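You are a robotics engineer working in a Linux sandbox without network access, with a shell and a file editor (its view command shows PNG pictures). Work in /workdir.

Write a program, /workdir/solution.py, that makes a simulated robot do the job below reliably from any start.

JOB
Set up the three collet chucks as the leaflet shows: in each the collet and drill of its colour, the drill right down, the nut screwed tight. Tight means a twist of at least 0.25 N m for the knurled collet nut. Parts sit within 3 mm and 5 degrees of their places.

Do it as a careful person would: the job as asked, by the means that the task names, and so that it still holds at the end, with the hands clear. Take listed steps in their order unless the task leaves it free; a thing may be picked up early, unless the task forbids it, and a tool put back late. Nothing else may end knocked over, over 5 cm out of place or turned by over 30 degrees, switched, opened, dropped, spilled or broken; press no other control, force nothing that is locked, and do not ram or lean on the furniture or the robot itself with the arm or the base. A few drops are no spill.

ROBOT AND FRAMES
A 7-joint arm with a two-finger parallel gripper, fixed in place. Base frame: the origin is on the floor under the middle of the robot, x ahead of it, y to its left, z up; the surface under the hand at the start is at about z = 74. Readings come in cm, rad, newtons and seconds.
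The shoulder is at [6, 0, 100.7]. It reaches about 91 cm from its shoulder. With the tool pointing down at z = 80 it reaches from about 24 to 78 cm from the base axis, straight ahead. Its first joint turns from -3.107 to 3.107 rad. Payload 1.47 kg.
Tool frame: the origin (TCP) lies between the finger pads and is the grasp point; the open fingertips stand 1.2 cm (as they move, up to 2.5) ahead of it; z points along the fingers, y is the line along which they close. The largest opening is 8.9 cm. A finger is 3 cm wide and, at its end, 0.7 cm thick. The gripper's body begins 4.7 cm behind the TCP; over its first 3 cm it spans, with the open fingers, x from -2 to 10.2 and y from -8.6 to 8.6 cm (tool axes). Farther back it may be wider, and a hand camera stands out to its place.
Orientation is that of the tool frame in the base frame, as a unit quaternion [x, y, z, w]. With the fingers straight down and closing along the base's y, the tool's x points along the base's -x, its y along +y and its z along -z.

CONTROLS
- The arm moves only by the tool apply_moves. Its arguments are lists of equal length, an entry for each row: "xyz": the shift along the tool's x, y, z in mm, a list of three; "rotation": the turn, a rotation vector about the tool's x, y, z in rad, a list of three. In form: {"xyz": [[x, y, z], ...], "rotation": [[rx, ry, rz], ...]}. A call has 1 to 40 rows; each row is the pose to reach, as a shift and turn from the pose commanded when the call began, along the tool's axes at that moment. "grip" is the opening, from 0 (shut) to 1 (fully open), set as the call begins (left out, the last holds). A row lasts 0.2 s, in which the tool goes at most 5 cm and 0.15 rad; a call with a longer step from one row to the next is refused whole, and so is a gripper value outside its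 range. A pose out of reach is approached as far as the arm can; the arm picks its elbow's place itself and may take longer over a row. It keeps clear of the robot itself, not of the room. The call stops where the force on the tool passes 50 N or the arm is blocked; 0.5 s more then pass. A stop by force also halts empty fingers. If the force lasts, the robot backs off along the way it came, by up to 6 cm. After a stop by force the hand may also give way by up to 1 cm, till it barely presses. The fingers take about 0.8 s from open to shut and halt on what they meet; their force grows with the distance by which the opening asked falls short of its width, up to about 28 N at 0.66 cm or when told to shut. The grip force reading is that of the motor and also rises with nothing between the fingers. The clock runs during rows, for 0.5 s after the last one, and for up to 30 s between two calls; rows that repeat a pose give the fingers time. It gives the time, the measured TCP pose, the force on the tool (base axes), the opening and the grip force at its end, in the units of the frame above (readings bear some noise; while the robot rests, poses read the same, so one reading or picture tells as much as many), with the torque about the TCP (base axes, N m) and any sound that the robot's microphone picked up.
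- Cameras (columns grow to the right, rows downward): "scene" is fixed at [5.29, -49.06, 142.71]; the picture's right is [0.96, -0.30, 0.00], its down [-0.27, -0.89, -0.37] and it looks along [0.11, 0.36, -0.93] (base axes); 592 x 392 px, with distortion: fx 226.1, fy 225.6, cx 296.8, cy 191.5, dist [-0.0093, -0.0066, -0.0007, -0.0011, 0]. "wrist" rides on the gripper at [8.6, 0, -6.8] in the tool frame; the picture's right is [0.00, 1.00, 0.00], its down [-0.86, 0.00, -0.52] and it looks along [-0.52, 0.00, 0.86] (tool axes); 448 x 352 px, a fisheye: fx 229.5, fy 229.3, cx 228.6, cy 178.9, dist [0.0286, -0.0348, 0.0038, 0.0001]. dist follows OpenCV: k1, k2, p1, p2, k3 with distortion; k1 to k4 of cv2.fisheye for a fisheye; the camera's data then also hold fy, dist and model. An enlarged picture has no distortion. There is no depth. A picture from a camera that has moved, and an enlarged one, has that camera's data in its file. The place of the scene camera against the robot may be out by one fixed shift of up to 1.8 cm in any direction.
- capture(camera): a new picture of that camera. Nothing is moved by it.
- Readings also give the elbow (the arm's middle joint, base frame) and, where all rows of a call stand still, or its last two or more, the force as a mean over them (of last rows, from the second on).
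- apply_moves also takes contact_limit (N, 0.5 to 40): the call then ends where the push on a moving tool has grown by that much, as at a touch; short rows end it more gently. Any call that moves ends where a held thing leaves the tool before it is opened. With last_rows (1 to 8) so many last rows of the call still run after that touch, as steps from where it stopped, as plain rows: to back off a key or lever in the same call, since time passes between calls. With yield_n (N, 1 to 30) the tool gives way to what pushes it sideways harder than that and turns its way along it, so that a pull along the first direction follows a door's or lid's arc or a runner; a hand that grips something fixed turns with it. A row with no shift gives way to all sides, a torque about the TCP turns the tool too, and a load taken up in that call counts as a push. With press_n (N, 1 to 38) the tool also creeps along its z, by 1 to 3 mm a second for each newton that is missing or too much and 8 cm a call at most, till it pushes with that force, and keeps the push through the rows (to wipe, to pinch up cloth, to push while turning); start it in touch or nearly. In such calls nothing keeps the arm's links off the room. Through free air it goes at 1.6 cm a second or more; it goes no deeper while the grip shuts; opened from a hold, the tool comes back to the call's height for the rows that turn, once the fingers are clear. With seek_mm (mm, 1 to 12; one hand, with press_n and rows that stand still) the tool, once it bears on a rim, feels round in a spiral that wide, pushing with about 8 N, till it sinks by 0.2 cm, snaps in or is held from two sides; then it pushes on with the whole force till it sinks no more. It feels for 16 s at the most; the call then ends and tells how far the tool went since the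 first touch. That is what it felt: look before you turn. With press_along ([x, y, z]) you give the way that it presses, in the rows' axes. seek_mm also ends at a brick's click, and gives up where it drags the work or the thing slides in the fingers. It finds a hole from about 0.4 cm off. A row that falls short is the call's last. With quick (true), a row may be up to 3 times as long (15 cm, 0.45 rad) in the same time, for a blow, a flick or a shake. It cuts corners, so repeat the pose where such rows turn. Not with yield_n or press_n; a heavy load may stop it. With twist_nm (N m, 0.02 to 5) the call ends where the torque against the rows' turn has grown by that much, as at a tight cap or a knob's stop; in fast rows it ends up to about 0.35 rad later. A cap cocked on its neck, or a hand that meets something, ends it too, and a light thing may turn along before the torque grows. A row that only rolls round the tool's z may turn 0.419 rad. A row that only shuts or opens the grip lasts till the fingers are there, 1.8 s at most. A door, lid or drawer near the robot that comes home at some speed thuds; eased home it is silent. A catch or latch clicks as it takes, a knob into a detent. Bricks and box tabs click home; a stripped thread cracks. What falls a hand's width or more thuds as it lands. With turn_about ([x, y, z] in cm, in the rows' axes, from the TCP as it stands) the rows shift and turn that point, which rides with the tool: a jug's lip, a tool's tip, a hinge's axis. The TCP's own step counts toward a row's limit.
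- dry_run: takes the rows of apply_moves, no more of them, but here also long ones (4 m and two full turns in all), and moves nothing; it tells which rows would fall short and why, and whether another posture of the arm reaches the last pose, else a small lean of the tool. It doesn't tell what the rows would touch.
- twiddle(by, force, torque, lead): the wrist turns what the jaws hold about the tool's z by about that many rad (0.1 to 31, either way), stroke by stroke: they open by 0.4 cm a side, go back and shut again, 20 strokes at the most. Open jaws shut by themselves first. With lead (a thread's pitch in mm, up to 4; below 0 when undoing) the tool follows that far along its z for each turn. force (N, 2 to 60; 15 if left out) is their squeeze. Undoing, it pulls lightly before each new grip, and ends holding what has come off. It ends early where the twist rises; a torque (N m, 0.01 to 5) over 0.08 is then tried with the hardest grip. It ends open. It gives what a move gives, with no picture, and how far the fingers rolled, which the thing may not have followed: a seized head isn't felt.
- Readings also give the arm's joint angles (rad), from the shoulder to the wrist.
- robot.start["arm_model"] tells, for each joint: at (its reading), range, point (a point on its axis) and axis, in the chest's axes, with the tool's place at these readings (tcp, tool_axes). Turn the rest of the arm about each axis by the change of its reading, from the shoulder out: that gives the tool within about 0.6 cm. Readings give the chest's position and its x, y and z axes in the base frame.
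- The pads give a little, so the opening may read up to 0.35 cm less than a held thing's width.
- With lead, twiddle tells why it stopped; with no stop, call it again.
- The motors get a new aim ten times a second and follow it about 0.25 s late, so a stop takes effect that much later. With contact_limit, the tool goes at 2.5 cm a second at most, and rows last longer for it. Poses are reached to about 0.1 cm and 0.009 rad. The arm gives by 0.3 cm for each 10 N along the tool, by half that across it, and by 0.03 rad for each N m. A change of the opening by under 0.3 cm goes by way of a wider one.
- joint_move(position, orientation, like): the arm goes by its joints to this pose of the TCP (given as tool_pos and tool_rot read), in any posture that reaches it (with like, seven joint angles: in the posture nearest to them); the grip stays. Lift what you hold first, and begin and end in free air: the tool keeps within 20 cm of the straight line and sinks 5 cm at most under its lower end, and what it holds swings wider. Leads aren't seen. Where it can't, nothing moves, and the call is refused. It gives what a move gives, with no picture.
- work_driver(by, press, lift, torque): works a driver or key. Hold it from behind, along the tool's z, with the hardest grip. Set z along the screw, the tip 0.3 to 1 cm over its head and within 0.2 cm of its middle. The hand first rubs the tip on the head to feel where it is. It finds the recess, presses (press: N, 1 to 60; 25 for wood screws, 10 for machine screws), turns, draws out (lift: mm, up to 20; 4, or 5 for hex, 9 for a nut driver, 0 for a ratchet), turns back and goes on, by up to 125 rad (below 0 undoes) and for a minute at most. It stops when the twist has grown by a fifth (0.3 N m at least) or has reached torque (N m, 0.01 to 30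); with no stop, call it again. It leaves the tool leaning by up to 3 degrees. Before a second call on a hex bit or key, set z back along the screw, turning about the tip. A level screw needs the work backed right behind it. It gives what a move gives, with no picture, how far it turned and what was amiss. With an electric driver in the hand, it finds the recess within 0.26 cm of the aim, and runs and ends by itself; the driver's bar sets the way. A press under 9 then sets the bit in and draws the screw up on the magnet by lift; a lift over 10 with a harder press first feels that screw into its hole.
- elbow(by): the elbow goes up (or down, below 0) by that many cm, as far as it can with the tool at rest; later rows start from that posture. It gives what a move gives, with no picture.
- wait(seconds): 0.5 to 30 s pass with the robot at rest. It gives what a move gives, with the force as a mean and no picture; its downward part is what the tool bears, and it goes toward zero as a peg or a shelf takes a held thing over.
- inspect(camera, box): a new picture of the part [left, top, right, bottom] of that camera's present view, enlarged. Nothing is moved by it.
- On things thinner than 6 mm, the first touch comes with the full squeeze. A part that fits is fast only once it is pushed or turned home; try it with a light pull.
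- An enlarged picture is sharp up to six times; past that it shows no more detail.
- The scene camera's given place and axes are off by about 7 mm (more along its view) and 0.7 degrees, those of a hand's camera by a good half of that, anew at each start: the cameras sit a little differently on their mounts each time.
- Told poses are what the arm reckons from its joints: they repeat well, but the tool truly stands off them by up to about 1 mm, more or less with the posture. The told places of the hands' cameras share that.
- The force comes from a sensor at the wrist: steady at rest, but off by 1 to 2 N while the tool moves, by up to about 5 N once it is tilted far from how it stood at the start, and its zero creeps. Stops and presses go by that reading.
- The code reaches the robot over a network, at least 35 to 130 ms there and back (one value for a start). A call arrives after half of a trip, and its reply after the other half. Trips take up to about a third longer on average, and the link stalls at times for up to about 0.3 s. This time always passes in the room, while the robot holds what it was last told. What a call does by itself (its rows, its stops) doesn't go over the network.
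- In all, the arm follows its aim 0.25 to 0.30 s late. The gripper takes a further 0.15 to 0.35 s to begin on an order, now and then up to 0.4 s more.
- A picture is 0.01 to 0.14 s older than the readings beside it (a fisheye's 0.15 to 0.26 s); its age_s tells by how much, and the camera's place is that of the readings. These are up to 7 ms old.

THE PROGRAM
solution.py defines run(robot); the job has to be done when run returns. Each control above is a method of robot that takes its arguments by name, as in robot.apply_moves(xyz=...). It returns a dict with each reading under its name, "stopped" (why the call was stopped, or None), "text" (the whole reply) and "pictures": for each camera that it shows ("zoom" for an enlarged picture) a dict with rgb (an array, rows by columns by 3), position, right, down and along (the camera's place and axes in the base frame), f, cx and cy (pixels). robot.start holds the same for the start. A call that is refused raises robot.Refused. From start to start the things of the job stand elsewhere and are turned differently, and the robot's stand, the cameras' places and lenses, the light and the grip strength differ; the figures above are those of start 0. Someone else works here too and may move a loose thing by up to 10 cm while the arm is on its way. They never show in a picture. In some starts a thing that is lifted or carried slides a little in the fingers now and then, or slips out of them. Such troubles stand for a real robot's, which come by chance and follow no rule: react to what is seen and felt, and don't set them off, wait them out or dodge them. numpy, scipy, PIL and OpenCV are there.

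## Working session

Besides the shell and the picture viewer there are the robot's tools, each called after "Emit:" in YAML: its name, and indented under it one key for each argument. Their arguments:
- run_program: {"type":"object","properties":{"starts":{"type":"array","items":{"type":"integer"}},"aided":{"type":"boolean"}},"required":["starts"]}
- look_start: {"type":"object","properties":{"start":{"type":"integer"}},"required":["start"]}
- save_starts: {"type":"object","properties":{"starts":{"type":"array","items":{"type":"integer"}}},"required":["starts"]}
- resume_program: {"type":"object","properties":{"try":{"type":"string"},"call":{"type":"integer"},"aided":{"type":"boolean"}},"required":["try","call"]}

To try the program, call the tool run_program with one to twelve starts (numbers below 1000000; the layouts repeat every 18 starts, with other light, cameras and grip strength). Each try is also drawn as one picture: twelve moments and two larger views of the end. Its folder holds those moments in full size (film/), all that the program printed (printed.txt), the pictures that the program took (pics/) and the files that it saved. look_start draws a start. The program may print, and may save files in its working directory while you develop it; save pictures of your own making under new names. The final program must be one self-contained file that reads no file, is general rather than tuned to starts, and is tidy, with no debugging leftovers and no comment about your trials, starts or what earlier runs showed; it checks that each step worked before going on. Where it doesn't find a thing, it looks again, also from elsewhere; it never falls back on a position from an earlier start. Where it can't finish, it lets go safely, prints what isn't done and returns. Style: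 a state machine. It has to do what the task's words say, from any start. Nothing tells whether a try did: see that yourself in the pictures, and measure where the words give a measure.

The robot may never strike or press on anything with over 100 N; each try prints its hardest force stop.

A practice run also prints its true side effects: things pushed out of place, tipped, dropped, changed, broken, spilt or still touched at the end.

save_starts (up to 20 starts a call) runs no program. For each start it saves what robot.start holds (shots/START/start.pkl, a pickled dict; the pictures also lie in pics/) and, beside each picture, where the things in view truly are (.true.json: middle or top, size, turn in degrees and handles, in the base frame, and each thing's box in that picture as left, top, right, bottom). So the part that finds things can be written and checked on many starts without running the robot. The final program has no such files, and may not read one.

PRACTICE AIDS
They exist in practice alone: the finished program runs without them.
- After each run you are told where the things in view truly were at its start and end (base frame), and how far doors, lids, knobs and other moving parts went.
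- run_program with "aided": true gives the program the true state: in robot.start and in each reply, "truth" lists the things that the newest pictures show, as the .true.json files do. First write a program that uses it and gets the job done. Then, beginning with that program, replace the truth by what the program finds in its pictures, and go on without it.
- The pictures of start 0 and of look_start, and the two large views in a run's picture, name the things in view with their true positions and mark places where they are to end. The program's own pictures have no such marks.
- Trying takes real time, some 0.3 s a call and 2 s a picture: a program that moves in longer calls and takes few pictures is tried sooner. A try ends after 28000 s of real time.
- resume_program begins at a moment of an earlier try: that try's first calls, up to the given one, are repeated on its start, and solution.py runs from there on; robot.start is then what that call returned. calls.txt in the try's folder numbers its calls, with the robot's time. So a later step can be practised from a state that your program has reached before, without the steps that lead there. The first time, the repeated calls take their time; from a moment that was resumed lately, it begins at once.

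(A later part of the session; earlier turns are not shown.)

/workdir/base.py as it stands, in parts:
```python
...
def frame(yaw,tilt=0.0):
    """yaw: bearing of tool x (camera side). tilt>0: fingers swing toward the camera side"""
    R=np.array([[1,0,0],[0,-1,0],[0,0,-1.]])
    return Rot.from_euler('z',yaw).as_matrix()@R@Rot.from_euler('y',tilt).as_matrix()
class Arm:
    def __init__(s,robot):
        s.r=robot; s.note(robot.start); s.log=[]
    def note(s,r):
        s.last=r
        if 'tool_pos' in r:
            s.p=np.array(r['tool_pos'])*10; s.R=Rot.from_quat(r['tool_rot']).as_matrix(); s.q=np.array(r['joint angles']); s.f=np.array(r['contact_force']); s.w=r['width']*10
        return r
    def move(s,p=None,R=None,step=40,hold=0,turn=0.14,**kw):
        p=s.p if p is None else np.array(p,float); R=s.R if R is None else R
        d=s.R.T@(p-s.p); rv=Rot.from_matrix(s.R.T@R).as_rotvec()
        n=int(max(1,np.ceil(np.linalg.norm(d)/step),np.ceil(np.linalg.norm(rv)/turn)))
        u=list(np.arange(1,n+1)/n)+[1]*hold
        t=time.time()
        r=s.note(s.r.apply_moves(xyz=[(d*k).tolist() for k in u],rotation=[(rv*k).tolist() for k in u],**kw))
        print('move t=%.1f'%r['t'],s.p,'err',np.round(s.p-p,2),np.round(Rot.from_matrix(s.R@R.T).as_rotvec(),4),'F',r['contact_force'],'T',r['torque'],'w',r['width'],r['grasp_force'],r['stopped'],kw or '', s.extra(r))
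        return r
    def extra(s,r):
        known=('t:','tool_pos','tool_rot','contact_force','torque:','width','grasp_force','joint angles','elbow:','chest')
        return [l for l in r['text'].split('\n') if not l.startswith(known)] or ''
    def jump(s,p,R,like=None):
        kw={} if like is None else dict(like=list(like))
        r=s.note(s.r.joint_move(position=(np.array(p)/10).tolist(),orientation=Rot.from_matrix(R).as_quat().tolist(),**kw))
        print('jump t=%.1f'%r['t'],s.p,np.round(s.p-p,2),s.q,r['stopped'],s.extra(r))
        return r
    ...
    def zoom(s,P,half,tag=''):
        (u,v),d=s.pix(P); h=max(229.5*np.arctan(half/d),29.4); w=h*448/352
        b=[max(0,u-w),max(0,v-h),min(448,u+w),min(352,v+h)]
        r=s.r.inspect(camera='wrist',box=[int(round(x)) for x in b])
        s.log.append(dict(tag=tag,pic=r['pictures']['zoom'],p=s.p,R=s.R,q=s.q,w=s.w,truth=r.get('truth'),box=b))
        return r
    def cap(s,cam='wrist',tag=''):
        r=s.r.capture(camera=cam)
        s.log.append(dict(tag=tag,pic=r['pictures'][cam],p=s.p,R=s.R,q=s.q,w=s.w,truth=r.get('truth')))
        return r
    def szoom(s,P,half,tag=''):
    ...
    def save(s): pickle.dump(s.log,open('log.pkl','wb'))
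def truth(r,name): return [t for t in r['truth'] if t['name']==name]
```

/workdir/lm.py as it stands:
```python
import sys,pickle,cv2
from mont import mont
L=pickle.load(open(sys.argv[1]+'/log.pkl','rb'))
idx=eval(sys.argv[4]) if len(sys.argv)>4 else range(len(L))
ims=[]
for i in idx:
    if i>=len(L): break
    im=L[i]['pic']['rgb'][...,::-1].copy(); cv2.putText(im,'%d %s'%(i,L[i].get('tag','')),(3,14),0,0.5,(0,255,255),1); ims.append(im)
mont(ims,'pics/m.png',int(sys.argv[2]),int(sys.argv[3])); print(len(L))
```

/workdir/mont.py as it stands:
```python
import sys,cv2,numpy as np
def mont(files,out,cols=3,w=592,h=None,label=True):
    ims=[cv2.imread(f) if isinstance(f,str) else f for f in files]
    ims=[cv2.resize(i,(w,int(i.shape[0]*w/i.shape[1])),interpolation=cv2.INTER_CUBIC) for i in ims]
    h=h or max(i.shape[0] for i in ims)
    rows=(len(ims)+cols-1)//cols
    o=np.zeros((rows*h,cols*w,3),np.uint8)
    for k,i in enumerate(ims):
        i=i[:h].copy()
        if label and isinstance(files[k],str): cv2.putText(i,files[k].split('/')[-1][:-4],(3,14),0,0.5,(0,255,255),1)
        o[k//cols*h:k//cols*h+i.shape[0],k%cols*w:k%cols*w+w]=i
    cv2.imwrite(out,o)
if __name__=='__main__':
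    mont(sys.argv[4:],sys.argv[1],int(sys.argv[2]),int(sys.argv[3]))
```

```bash
cd /workdir; python3 -c "
import pickle,json,numpy as np
for i in (0,18,1,19,7,25,12,30):
    d=pickle.load(open(f'shots/{i}/start.pkl','rb'))
    T=json.load(open(f'shots/{i}/pics/000_scene.true.json'))['things']
    s=d['pictures']['scene'];w=d['pictures']['wrist']
    print(i,d['tool_pos'],'cam',s['position'],s['f'],w['f'],w['cx'],[t['centre'] for t in T[:3]])
"; python3 mont.py pics/m.png 6 296 $(for i in $(seq 18 35); do echo shots/$i/pics/000_scene.png; done) $(for i in $(seq 18 35); do echo shots/$i/pics/000_wrist.png; done)
```

```text
0 [41.43, -3.66, 110.0] cam [  5.29 -49.06 142.71] 226.1 229.5 228.6 [[36.6, -42.4, 76.0], [7.9, -71.7, 79.3], [50.7, -38.7, 76.0]]
18 [2.54, -40.42, 108.02] cam [ 39.06 -64.08 142.87] 271.0 229.5 228.6 [[36.6, -42.4, 76.0], [7.9, -71.7, 79.3], [50.7, -38.7, 76.0]]
1 [44.0, -17.64, 106.86] cam [ 23.88 -63.6  127.96] 298.2 229.5 228.6 [[56.0, 13.5, 76.0], [59.5, -49.4, 79.3], [64.4, 16.1, 76.0]]
19 [44.1, 14.11, 103.55] cam [ 22.21 -48.46 143.02] 297.1 229.5 228.6 [[56.0, 13.5, 76.0], [59.5, -49.4, 79.3], [64.4, 16.1, 76.0]]
7 [45.74, 7.08, 102.18] cam [ 39.6  -63.22 143.26] 298.1 229.5 228.6 [[51.8, 24.6, 76.0], [56.7, -31.5, 79.3], [47.5, 29.9, 76.0]]
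25 [41.33, 20.82, 105.42] cam [ 23.11 -48.83 143.06] 253.2 229.5 228.6 [[51.8, 24.6, 76.0], [56.7, -31.5, 79.3], [47.5, 29.9, 76.0]]
12 [38.47, -7.22, 109.51] cam [  5.59 -64.21 126.71] 226.1 229.5 228.6 [[43.1, -24.1, 76.0], [0.3, -79.5, 79.3], [52.6, -23.5, 76.0]]
30 [9.27, -47.9, 110.61] cam [ 22.45 -50.87 142.71] 226.1 229.5 228.6 [[43.1, -24.1, 76.0], [0.3, -79.5, 79.3], [52.6, -23.5, 76.0]]
```

View /workdir/pics/m.png

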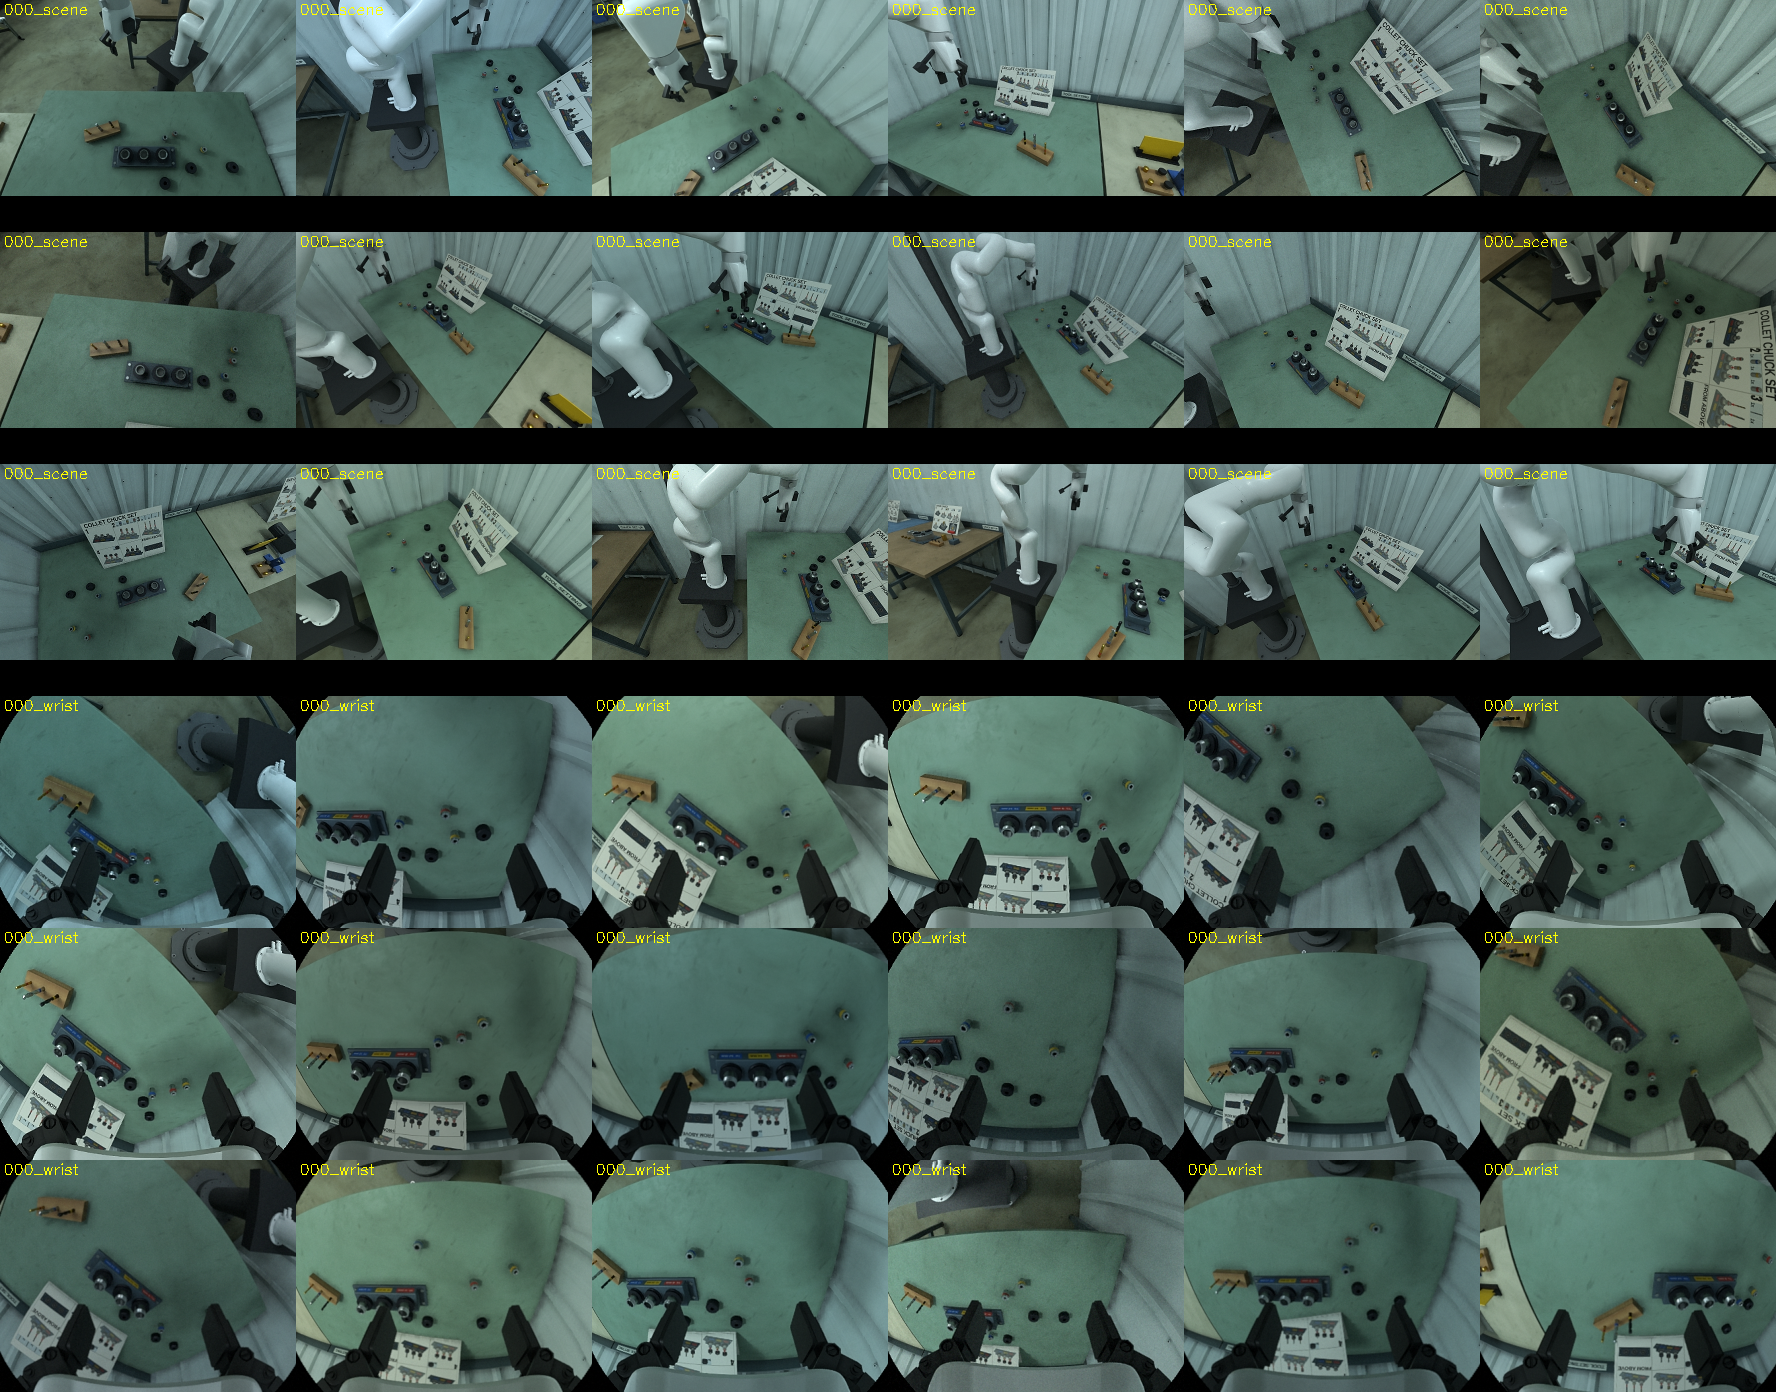

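```bash
cd /workdir; python3 - <<'E'
s=open('base.py').read()
s=s.replace("s.r=robot; s.note(robot.start); s.log=[]","s.r=robot; s.note(robot.start if 'tool_pos' in robot.start else robot.wait(seconds=0.5)); s.log=[]; s.cp=s.p; s.cR=s.R")
s=s.replace("""        p=s.p if p is None else np.array(p,float); R=s.R if R is None else R
        d=s.R.T@(p-s.p); rv=Rot.from_matrix(s.R.T@R).as_rotvec()""","""        p=s.cp if p is None else np.array(p,float); R=s.cR if R is None else R
        d=s.cR.T@(p-s.cp); rv=Rot.from_matrix(s.cR.T@R).as_rotvec()""")
s=s.replace("""        print('move t""","""        s.cp,s.cR=(s.p,s.R) if r['stopped'] or 'press_n' in kw or 'yield_n' in kw else (p,R)
        print('move t""")
s=s.replace("""        print('jump t""","""        s.cp,s.cR=np.array(p,float),R
        print('jump t""")
s=s.replace("'elbow:','chest')","'elbow:','chest','joints allow')")
s+='''
def show(r,key):
    for t in r['truth']:
        if key in t['name']: print('   TRUTH',t['name'],t['centre'],'yaw',t['yaw'],'tilt',t['tilt'],t['foot_top_z'],{k:v for k,v in t.items() if k not in ('name','centre','yaw','tilt','foot_top_z','size')})
'''
open('base.py','w').write(s)
E
cat base.py > solution.py; cat >> solution.py <<'E'
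def run(robot):
    a=Arm(robot)
    C=np.array([610.4,-191.1,0]);Z=np.array([0,0,1.])
    c=np.array(truth(robot.start,'yellow-banded collet')[0]['centre'])*[10,10,0]
    R=frame(-1.9)
    a.jump(c+900*Z,R,like=[0,0,0,1.5,0,1.5,1.9])
    a.move(c+830*Z,grip=0.55); a.zoom(c+760*Z,30)
    a.move(c+(740+24+25)*Z); a.zoom(c+760*Z,30)
    a.move(grip=0); show(a.zoom(c+760*Z,30),'yellow-banded c')
    a.move(c+900*Z); show(a.zoom(a.p-30*Z,30),'yellow-banded c')
    for d in (0.3,0.3,0.3,-0.3,-0.3,1,1,-2): a.move(a.cp+[d,0,0])
    a.move(C+900*Z)
    a.move(C+883*Z); show(a.zoom(a.p-40*Z,35),'yellow-banded c')
    a.move(C+845*Z,step=2,contact_limit=5); show(a.zoom(a.p-30*Z,35),'yellow-banded c')
    a.move(hold=2)
    a.move(hold=3,press_n=8,seek_mm=4); show(a.zoom(a.p-30*Z,35),'yellow-banded c')
    a.move(grip=0.5); a.move(a.cp+30*Z); show(a.zoom(C+835*Z,30),'yellow-banded c');a.szoom(C+835*Z,50)
    a.move(C+950*Z)
    a.save()
E
```

```text
(no output)
```

Emit:
run_program:
  starts: [16]
  aided: true

```text
start 16: the program ran to its end; ended at 46 s after 30 calls; force stops 0; side effects: none; picture: runs/006_start16/film.png
truly, at the start (base frame, cm): red-banded collet middle [43.7, 1.5, 76.0], turned -138.0 degrees; red-banded drill middle [56.3, -49.8, 79.3], turned -93.0 degrees; yellow-banded collet middle [39.2, 8.6, 76.0], turned -4.0 degrees; yellow-banded drill middle [56.9, -38.8, 79.9], turned -93.0 degrees; blue-banded collet middle [53.0, 0.7, 76.0], turned -164.0 degrees; blue-banded drill middle [56.6, -44.3, 80.4], turned -93.0 degrees; knurled collet nut middle [61.3, 5.4, 75.4], turned -72.0 degrees; knurled collet nut middle [74.8, 12.7, 75.4], turned 15.0 degrees; knurled collet nut middle [67.8, 23.3, 75.4], turned 117.0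 degrees
truly, at the end (base frame, cm): red-banded collet middle [43.7, 1.5, 76.0], turned -138.0 degrees; red-banded drill middle [56.3, -49.8, 79.3], turned -93.0 degrees; yellow-banded collet middle [35.6, 9.8, 75.3], turned 70.0 degrees; yellow-banded drill middle [56.9, -38.8, 79.9], turned -93.0 degrees; blue-banded collet middle [53.0, 0.7, 76.0], turned -164.0 degrees; blue-banded drill middle [56.6, -44.3, 80.4], turned -93.0 degrees; knurled collet nut middle [61.3, 5.4, 75.4], turned -72.0 degrees; knurled collet nut middle [74.8, 12.7, 75.4], turned 15.0 degrees; knurled collet nut middle [67.8, 23.3, 75.4], turned 117.0 degrees; leaflet middle [87.5, -18.8, 87.3], turned -77.0 degrees; drill stand middle [56.6, -44.3, 75.6], turned -93.0 degrees
 [0. 0. 0.] F [-0.1, 0.0, -0.1] T [0.0, 0.0, 0.0] w 0.0 18.7 None  
move t=14.9 [391.9  85.9 900. ] err [-0.1 -0.1  0. ] [0. 0. 0.] F [-0.2, -0.1, -0.2] T [0.01, -0.02, 0.0] w 0.0 19.9 None  
move t=15.7 [393.3  85.9 899.9] err [ 0.3 -0.1 -0.1] [0. 0. 0.] F [0.0, 0.2, -0.2] T [-0.03, 0.0, 0.0] w 0.0 19.5 None  
move t=16.5 [393.4  85.9 900. ] err [-0.6 -0.1  0. ] [0. 0. 0.] F [0.0, 0.1, -0.1] T [-0.02, 0.0, 0.0] w 0.0 19.6 None  
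move t=17.2 [392.3  85.9 900. ] err [ 0.3 -0.1  0. ] [0. 0. 0.] F [0.0, -0.2, -0.3] T [0.03, 0.01, 0.0] w 0.0 19.3 None  
move t=19.6 [ 611.1 -191.2  899.4] err [ 0.7 -0.1 -0.6] [0.0021 0.0039 0.0028] F [-0.1, 0.1, -0.4] T [-0.02, -0.02, 0.0] w 0.0 19.0 None  
move t=20.4 [ 610.9 -191.2  883.7] err [ 0.5 -0.1  0.7] [-0.0012  0.0016  0.0028] F [-0.1, -0.1, 0.1] T [0.01, -0.02, 0.01] w 0.0 19.0 None  
   TRUTH yellow-banded collet [35.6, 9.8, 75.3] yaw 70.0 tilt 90 [73.7, 76.9] {}
move t=23.9 [ 610.6 -190.7  860. ] err [ 0.2  0.4 15. ] [-0.0012  0.0016  0.0028] F [-0.2, 0.0, 0.6] T [0.0, 0.01, 0.0] w 0.0 19.6 stopped in row 15: the force on the tool changed by as much as was asked; the commanded pose now lies on the row's line, as far along as the tool got {'contact_limit': 5} ["stopped in row 15: the force on the tool changed by as much as was asked; the commanded pose now lies on the row's line, as far along as the tool got"]
   TRUTH yellow-banded collet [35.6, 9.8, 75.3] yaw 70.0 tilt 90 [73.7, 76.9] {}
move t=25.1 [ 610.6 -190.8  860. ] err [ 0.  -0.1  0. ] [0. 0. 0.] F [0.1, 0.0, 0.3] T [0.0, 0.02, 0.01] w 0.0 19.9 None  ['mean force: [-0.03, 0.11, 0.24]']
move t=42.3 [ 609.7 -196.   859.7] err [-0.9 -5.3 -0.3] [-0.0035 -0.0123  0.0028] F [1.4, 1.9, 8.8] T [-0.05, 0.03, 0.02] w 0.0 19.7 None {'press_n': 8, 'seek_mm': 4} ['mean force: [1.1, 1.0, 7.78]', 'the tool went since the first touch: [-0.12, -0.5, 0.0]']
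   TRUTH yellow-banded collet [35.6, 9.8, 75.3] yaw 70.0 tilt 90 [73.7, 76.9] {}
move t=44.1 [ 609.9 -196.5  859.2] err [ 0.2 -0.5 -0.5] [-0.0012  0.0016 -0.    ] F [0.0, 0.0, -0.3] T [-0.01, 0.0, 0.0] w 4.4 0.1 None {'grip': 0.5} ['mean force: [0.18, 0.0, 0.15]']
move t=44.9 [ 606.  -196.4  882.6] err [-3.7 -0.4 -7.1] [ 0.0042  0.0079 -0.0028] F [-0.3, 0.1, -0.7] T [-0.02, -0.03, 0.0] w 4.4 0.0 None  
   TRUTH yellow-banded collet [35.6, 9.8, 75.3] yaw 70.0 tilt 90 [73.7, 76.9] {}
move t=46.0 [ 607.2 -191.4  943.3] err [-3.2 -0.3 -6.7] [ 0.0054  0.0063 -0.0028] F [-0.4, 0.1, -0.6] T [-0.01, -0.06, 0.0] w 4.4 0.1 None
```

```bash
cd /workdir; d=$(ls -d runs/* | tail -1); head -32 $d/printed.txt | cut -c1-260; python3 lm.py $d 4 448
```

```text
jump t=5.5 [391.7  85.5 900.3] [-0.3 -0.5  0.3] [-0.546 -0.475  0.77   2.573  0.4    0.962  1.833] None 
move t=7.0 [392.4  86.1 829.9] err [ 0.4  0.1 -0.1] [ 0.0016  0.0012 -0.0046] F [0.1, 0.0, 0.1] T [0.0, 0.02, 0.0] w 4.88 0.1 None {'grip': 0.55} 
move t=8.0 [391.9  86.6 789.2] err [-0.1  0.6  0.2] [ 0.0016  0.0012 -0.0046] F [0.0, 0.2, 0.1] T [-0.04, -0.01, -0.01] w 4.88 0.0 None  
move t=9.9 [391.7  86.5 789.2] err [-0.3  0.5  0.2] [ 0.0016  0.0012 -0.0046] F [-0.1, -0.1, 0.2] T [0.0, 0.0, 0.0] w 2.52 27.4 None {'grip': 0} ['mean force: [-0.04, 0.03, 0.16]']
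   TRUTH yellow-banded collet [39.2, 8.6, 76.1] yaw -4.0 tilt 0 [74.0, 78.1] {}
move t=11.1 [391.9  86.  900.2] err [-0.1  0.   0.2] [ 0.0023 -0.0033 -0.0046] F [0.1, 0.2, 0.1] T [-0.04, 0.02, 0.01] w 0.0 19.1 None  
   TRUTH yellow-banded collet [35.6, 9.8, 75.3] yaw 70.0 tilt 90 [73.7, 76.9] {}
move t=11.9 [392.  86. 900.] err [-0.3  0.   0. ] [ 0.0016  0.0012 -0.0046] F [-0.1, 0.0, -0.1] T [-0.01, -0.01, 0.0] w 0.0 19.0 stopped in row 1: the held thing left the tool; the commanded pose is now the measured one  ['stopped in row 1: the held thing left
move t=12.7 [391.9  86.  900. ] err [-0.4  0.   0. ] [0. 0. 0.] F [-0.1, 0.0, -0.1] T [0.0, -0.01, 0.0] w 0.0 19.4 None  
move t=13.4 [391.9  86.  900. ] err [-0.7  0.   0. ] [0. 0. 0.] F [0.1, -0.1, 0.0] T [0.01, 0.02, 0.0] w 0.0 19.3 None  
move t=14.2 [391.9  86.  900. ] err [-0.4  0.   0. ] [0. 0. 0.] F [-0.1, 0.0, -0.1] T [0.0, 0.0, 0.0] w 0.0 18.7 None  
move t=14.9 [391.9  85.9 900. ] err [-0.1 -0.1  0. ] [0. 0. 0.] F [-0.2, -0.1, -0.2] T [0.01, -0.02, 0.0] w 0.0 19.9 None  
move t=15.7 [393.3  85.9 899.9] err [ 0.3 -0.1 -0.1] [0. 0. 0.] F [0.0, 0.2, -0.2] T [-0.03, 0.0, 0.0] w 0.0 19.5 None  
move t=16.5 [393.4  85.9 900. ] err [-0.6 -0.1  0. ] [0. 0. 0.] F [0.0, 0.1, -0.1] T [-0.02, 0.0, 0.0] w 0.0 19.6 None  
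move t=17.2 [392.3  85.9 900. ] err [ 0.3 -0.1  0. ] [0. 0. 0.] F [0.0, -0.2, -0.3] T [0.03, 0.01, 0.0] w 0.0 19.3 None  
move t=19.6 [ 611.1 -191.2  899.4] err [ 0.7 -0.1 -0.6] [0.0021 0.0039 0.0028] F [-0.1, 0.1, -0.4] T [-0.02, -0.02, 0.0] w 0.0 19.0 None  
move t=20.4 [ 610.9 -191.2  883.7] err [ 0.5 -0.1  0.7] [-0.0012  0.0016  0.0028] F [-0.1, -0.1, 0.1] T [0.01, -0.02, 0.01] w 0.0 19.0 None  
   TRUTH yellow-banded collet [35.6, 9.8, 75.3] yaw 70.0 tilt 90 [73.7, 76.9] {}
move t=23.9 [ 610.6 -190.7  860. ] err [ 0.2  0.4 15. ] [-0.0012  0.0016  0.0028] F [-0.2, 0.0, 0.6] T [0.0, 0.01, 0.0] w 0.0 19.6 stopped in row 15: the force on the tool changed by as much as was asked; the commanded pose now lies on the row's line, as far a
   TRUTH yellow-banded collet [35.6, 9.8, 75.3] yaw 70.0 tilt 90 [73.7, 76.9] {}
move t=25.1 [ 610.6 -190.8  860. ] err [ 0.  -0.1  0. ] [0. 0. 0.] F [0.1, 0.0, 0.3] T [0.0, 0.02, 0.01] w 0.0 19.9 None  ['mean force: [-0.03, 0.11, 0.24]']
move t=42.3 [ 609.7 -196.   859.7] err [-0.9 -5.3 -0.3] [-0.0035 -0.0123  0.0028] F [1.4, 1.9, 8.8] T [-0.05, 0.03, 0.02] w 0.0 19.7 None {'press_n': 8, 'seek_mm': 4} ['mean force: [1.1, 1.0, 7.78]', 'the tool went since the first touch: [-0.12, -0.5, 0.0]']
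   TRUTH yellow-banded collet [35.6, 9.8, 75.3] yaw 70.0 tilt 90 [73.7, 76.9] {}
move t=44.1 [ 609.9 -196.5  859.2] err [ 0.2 -0.5 -0.5] [-0.0012  0.0016 -0.    ] F [0.0, 0.0, -0.3] T [-0.01, 0.0, 0.0] w 4.4 0.1 None {'grip': 0.5} ['mean force: [0.18, 0.0, 0.15]']
move t=44.9 [ 606.  -196.4  882.6] err [-3.7 -0.4 -7.1] [ 0.0042  0.0079 -0.0028] F [-0.3, 0.1, -0.7] T [-0.02, -0.03, 0.0] w 4.4 0.0 None  
   TRUTH yellow-banded collet [35.6, 9.8, 75.3] yaw 70.0 tilt 90 [73.7, 76.9] {}
move t=46.0 [ 607.2 -191.4  943.3] err [-3.2 -0.3 -6.7] [ 0.0054  0.0063 -0.0028] F [-0.4, 0.1, -0.6] T [-0.01, -0.06, 0.0] w 4.4 0.1 None  
9
```

View /workdir/pics/m.png

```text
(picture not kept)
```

```bash
cd /workdir; python3 - <<'E'
s=open('base.py').read()
s=s.replace("""        print('move t""","""        if np.linalg.norm(s.cp-s.p)>1.5 and np.linalg.norm(s.f)<2.5: s.cp,s.cR=s.p,s.R
        print('move t""")
s=s.replace("r['grasp_force'],r['stopped'],kw","r['grasp_force'],kw")
s=s.replace("if not l.startswith(known)]","if not l.startswith(known)][:4]").replace("return [l for l","return [l[:110] for l")
open('base.py','w').write(s)
E
cat base.py > solution.py; cat >> solution.py <<'E'
def run(robot):
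    a=Arm(robot)
    C=np.array([610.4,-191.1,0]);Z=np.array([0,0,1.])
    R=frame(-1.9)
    pos=lambda n,k=0: np.array(truth(a.cap('scene'),n)[k]['centre'])*[10,10,0]
    c=pos('yellow-banded collet');a.log.pop()
    a.jump(c+900*Z,R,like=[0,0,0,1.5,0,1.5,1.9])
    c=pos('yellow-banded collet');a.log.pop()
    a.move(c+830*Z,grip=0.55)
    a.move(c+(740+24+25)*Z)
    a.move(grip=0)
    a.move(c+910*Z)
    if a.w<5: return
    a.move(C+910*Z)
    a.move(C+890*Z); show(a.zoom(a.p-40*Z,35),'yellow-banded c')
    a.move(C+845*Z,step=2,contact_limit=5); show(a.zoom(a.p-30*Z,35),'yellow-banded c')
    a.move(hold=2)
    a.move(grip=0.5); a.move(a.cp+30*Z); show(a.zoom(C+835*Z,30),'yellow-banded c');a.szoom(C+835*Z,50)
    a.move(C+950*Z,R)
    c=pos('yellow-banded drill');a.log.pop()
    a.move(c+950*Z,R,grip=0.4)
    c=pos('yellow-banded drill');a.log.pop()
    a.move(c+900*Z,R);a.zoom(c+810*Z,45)
    a.move(c+852*Z,R);a.zoom(c+810*Z,45)
    a.move(grip=0)
    a.move(c+980*Z,R,step=20);show(a.zoom(a.p-60*Z,45),'yellow-banded d')
    a.move(C+980*Z,R)
    a.move(C+962*Z,R);show(a.zoom(a.p-100*Z,25),'yellow-banded d')
    a.move(C+890*Z,step=2,contact_limit=5); show(a.zoom(C+850*Z,35),'yellow-banded')
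    a.move(hold=2)
    a.move(grip=0.4); a.move(a.cp+50*Z); show(a.zoom(C+860*Z,40),'yellow-banded');a.szoom(C+855*Z,50)
    a.move(C+980*Z,R)
    a.save()
E
```

```text
(no output)
```

Emit:
run_program:
  starts: [34]
  aided: true

```text
start 34: the program ran to its end; ended at 45 s after 39 calls; force stops 0; side effects: none; picture: runs/007_start34/film.png
truly, at the start (base frame, cm): red-banded collet middle [43.7, 1.5, 76.0], turned -138.0 degrees; red-banded drill middle [56.3, -49.8, 79.3], turned -93.0 degrees; yellow-banded collet middle [39.2, 8.6, 76.0], turned -4.0 degrees; yellow-banded drill middle [56.9, -38.8, 79.9], turned -93.0 degrees; blue-banded collet middle [53.0, 0.7, 76.0], turned -164.0 degrees; blue-banded drill middle [56.6, -44.3, 80.4], turned -93.0 degrees; knurled collet nut middle [61.3, 5.4, 75.4], turned -72.0 degrees; knurled collet nut middle [74.8, 12.7, 75.4], turned 15.0 degrees; knurled collet nut middle [67.8, 23.3, 75.4], turned 117.0 degrees
truly, at the end (base frame, cm): red-banded collet middle [43.7, 1.5, 76.0], turned -138.0 degrees; red-banded drill middle [56.3, -49.8, 79.3], turned -93.0 degrees; yellow-banded collet middle [61.0, -19.1, 83.2], turned -4.0 degrees; yellow-banded drill middle [61.0, -19.1, 86.5], turned -93.0 degrees; blue-banded collet middle [53.0, 0.7, 76.0], turned -164.0 degrees; blue-banded drill middle [56.6, -44.4, 80.4], turned -93.0 degrees; knurled collet nut middle [61.3, 5.4, 75.4], turned -72.0 degrees; knurled collet nut middle [74.8, 12.7, 75.4], turned 15.0 degrees; knurled collet nut middle [67.8, 23.3, 75.4], turned 117.0 degrees; leaflet middle [87.5, -18.8, 87.3], turned -77.0 degrees; drill stand middle [56.6, -44.4, 75.6], turned -93.0 degrees
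85.3] {}
move t=23.9 [ 610.1 -190.6  949.8] err [-0.3  0.5 -0.2] [ 0.0035 -0.0049 -0.0018] F [0.2, 0.3, 0.1] T [-0.05, 0.05, -0.01] w 4.49 0.0  
move t=25.9 [ 569.5 -387.7  949.2] err [ 0.5  0.3 -0.8] [ 0.0063 -0.0053  0.001 ] F [0.4, 0.2, 0.3] T [-0.03, 0.04, -0.01] w 3.56 0.0 {'grip': 0.4} 
move t=27.0 [ 569.  -388.7  899.7] err [ 0.  -0.7 -0.3] [ 0.0035 -0.0049 -0.0018] F [0.6, -0.2, 0.4] T [0.01, 0.07, -0.02] w 3.56 0.0  
move t=28.2 [ 569.5 -388.2  851.9] err [ 0.5 -0.2 -0.1] [ 0.0035 -0.0049 -0.0018] F [0.2, 0.0, 0.4] T [-0.01, 0.03, -0.01] w 3.56 0.1  
move t=29.7 [ 569.5 -388.   851.1] err [ 0.5  0.  -0.9] [ 0.0035 -0.0049 -0.0018] F [0.2, -0.3, 0.1] T [0.04, 0.04, -0.01] w 0.99 27.8 {'grip': 0} ['mean force: [0.29, -0.15, 0.29]']
move t=31.8 [ 568.6 -388.2  978.9] err [-0.4 -0.2 -1.1] [ 0.0051 -0.0037 -0.0018] F [0.1, -0.2, -0.8] T [0.02, 0.03, -0.01] w 0.99 27.5  
   TRUTH yellow-banded drill [56.9, -38.9, 92.7] yaw -93.0 tilt 0 [87.4, 98.0] {}
move t=33.8 [ 609.8 -191.6  979.6] err [-0.6 -0.5 -0.4] [ 0.0012 -0.0016 -0.0018] F [0.3, 0.2, -0.3] T [-0.03, 0.05, -0.02] w 0.99 27.4  
move t=34.6 [ 610.8 -191.2  962.3] err [ 0.4 -0.1  0.3] [ 0.0023 -0.0033  0.001 ] F [-0.2, 0.3, -0.3] T [-0.05, -0.04, -0.02] w 0.99 28.2  
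   TRUTH yellow-banded drill [61.0, -19.2, 91.0] yaw -93.0 tilt 0 [85.7, 96.3] {}
move t=40.4 [ 610.3 -190.9  917.3] err [-0.1  0.2 27.3] [ 0.0023 -0.0033  0.001 ] F [0.3, 0.7, 0.7] T [0.03, 0.01, -0.01] w 0.99 28.4 {'contact_limit': 5} ['stopped in row 25: the force on the tool changed by as much as was asked; the commanded pose now lies on the r']
   TRUTH yellow-banded collet [61.0, -19.1, 83.3] yaw -4.0 tilt 0 [81.2, 85.3] {}
   TRUTH yellow-banded drill [61.0, -19.1, 86.5] yaw -93.0 tilt 0 [81.2, 91.8] {}
move t=41.7 [ 610.3 -190.8  917.3] err [0.  0.1 0. ] [0. 0. 0.] F [0.0, 0.6, 0.4] T [0.0, 0.02, -0.01] w 0.99 28.0  ['mean force: [0.0, 0.61, 0.41]']
move t=42.9 [ 610.2 -191.1  917.2] err [-0.1 -0.2 -0.1] [0. 0. 0.] F [0.1, -0.1, 0.2] T [0.0, 0.01, 0.0] w 3.61 0.0 {'grip': 0.4} ['mean force: [0.12, 0.16, 0.21]']
move t=44.0 [ 610.5 -190.4  966.6] err [ 0.2  0.5 -0.7] [0. 0. 0.] F [0.3, 0.1, -0.1] T [-0.03, 0.08, -0.01] w 3.61 0.0  
   TRUTH yellow-banded collet [61.0, -19.1, 83.2] yaw -4.0 tilt 0 [81.2, 85.3] {}
   TRUTH yellow-banded drill [61.0, -19.1, 86.5] yaw -93.0 tilt 0 [81.2, 91.8] {}
move t=45.0 [ 610.2 -191.   979.3] err [-0.2  0.1 -0.7] [ 0.0023 -0.0033  0.001 ] F [0.4, 0.2, 0.0] T [-0.04, 0.05, -0.02] w 3.61 0.1
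```

```bash
cd /workdir; d=$(ls -d runs/* | tail -1); head -22 $d/printed.txt | cut -c1-230; python3 lm.py $d 4 400
```

```text
jump t=5.8 [391.7  86.1 899.5] [-0.3  0.1 -0.5] [-0.693 -0.546  0.906  2.562  0.504  1.004  1.745] None 
move t=7.0 [392.1  86.2 829.4] err [ 0.1  0.2 -0.6] [-0.0019  0.006  -0.0018] F [0.2, 0.2, 0.3] T [-0.04, 0.03, -0.01] w 4.88 0.1 {'grip': 0.55} 
move t=8.0 [391.5  85.8 789.3] err [-0.5 -0.2  0.3] [-0.0007  0.0044  0.001 ] F [0.1, -0.3, 0.4] T [0.05, 0.01, -0.01] w 4.88 0.2  
move t=10.0 [391.9  86.6 789.4] err [-0.1  0.6  0.4] [-0.0007  0.0044 -0.0018] F [0.1, 0.4, 0.4] T [0.03, 0.04, -0.02] w 2.53 28.1 {'grip': 0} ['mean force: [-0.04, 0.14, 0.3]']
move t=11.5 [391.9  86.1 909.6] err [-0.1  0.1 -0.4] [-0.0007  0.0044 -0.0018] F [0.0, 0.3, -1.4] T [-0.05, 0.01, -0.02] w 2.53 28.0  
move t=13.9 [ 610.7 -191.2  910.3] err [ 0.3 -0.1  0.3] [-0.0023  0.0033 -0.0018] F [0.4, 0.2, -0.9] T [-0.03, 0.04, -0.01] w 2.53 27.5  
move t=14.9 [ 610.4 -191.4  890. ] err [ 0.  -0.3  0. ] [-0.0007  0.0044 -0.0018] F [0.3, 0.0, -1.0] T [-0.01, 0.04, -0.01] w 2.53 27.6  
   TRUTH yellow-banded collet [61.0, -19.1, 86.1] yaw -4.0 tilt 0 [84.0, 88.1] {}
move t=19.2 [ 610.2 -191.   861.7] err [-0.2  0.1 16.7] [-0.0007  0.0044 -0.0018] F [0.2, 0.3, 0.3] T [0.02, 0.08, -0.01] w 2.53 28.5 {'contact_limit': 5} ['stopped in row 18: the force on the tool changed by as much as was asked;
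   TRUTH yellow-banded collet [61.0, -19.1, 83.3] yaw -4.0 tilt 0 [81.2, 85.3] {}
move t=20.6 [ 610.2 -191.   861.7] err [0. 0. 0.] [-0.0005 -0.0028  0.    ] F [0.1, 0.1, 0.4] T [0.01, 0.03, -0.01] w 2.53 28.1  ['mean force: [0.35, 0.12, 0.32]']
move t=21.8 [ 610.2 -191.   861.7] err [0. 0. 0.] [0. 0. 0.] F [0.6, 0.1, 0.2] T [-0.01, 0.08, -0.01] w 4.49 0.1 {'grip': 0.5} ['mean force: [0.39, 0.05, 0.35]']
move t=22.7 [ 610.  -191.7  890.7] err [-0.2 -0.7 -1. ] [-0.0005 -0.0028  0.    ] F [0.1, 0.0, 0.7] T [-0.02, 0.02, -0.03] w 4.49 0.0  
   TRUTH yellow-banded collet [61.0, -19.1, 83.2] yaw -4.0 tilt 0 [81.2, 85.3] {}
move t=23.9 [ 610.1 -190.6  949.8] err [-0.3  0.5 -0.2] [ 0.0035 -0.0049 -0.0018] F [0.2, 0.3, 0.1] T [-0.05, 0.05, -0.01] w 4.49 0.0  
move t=25.9 [ 569.5 -387.7  949.2] err [ 0.5  0.3 -0.8] [ 0.0063 -0.0053  0.001 ] F [0.4, 0.2, 0.3] T [-0.03, 0.04, -0.01] w 3.56 0.0 {'grip': 0.4} 
move t=27.0 [ 569.  -388.7  899.7] err [ 0.  -0.7 -0.3] [ 0.0035 -0.0049 -0.0018] F [0.6, -0.2, 0.4] T [0.01, 0.07, -0.02] w 3.56 0.0  
move t=28.2 [ 569.5 -388.2  851.9] err [ 0.5 -0.2 -0.1] [ 0.0035 -0.0049 -0.0018] F [0.2, 0.0, 0.4] T [-0.01, 0.03, -0.01] w 3.56 0.1  
move t=29.7 [ 569.5 -388.   851.1] err [ 0.5  0.  -0.9] [ 0.0035 -0.0049 -0.0018] F [0.2, -0.3, 0.1] T [0.04, 0.04, -0.01] w 0.99 27.8 {'grip': 0} ['mean force: [0.29, -0.15, 0.29]']
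move t=31.8 [ 568.6 -388.2  978.9] err [-0.4 -0.2 -1.1] [ 0.0051 -0.0037 -0.0018] F [0.1, -0.2, -0.8] T [0.02, 0.03, -0.01] w 0.99 27.5  
   TRUTH yellow-banded drill [56.9, -38.9, 92.7] yaw -93.0 tilt 0 [87.4, 98.0] {}
move t=33.8 [ 609.8 -191.6  979.6] err [-0.6 -0.5 -0.4] [ 0.0012 -0.0016 -0.0018] F [0.3, 0.2, -0.3] T [-0.03, 0.05, -0.02] w 0.99 27.4  
11
```

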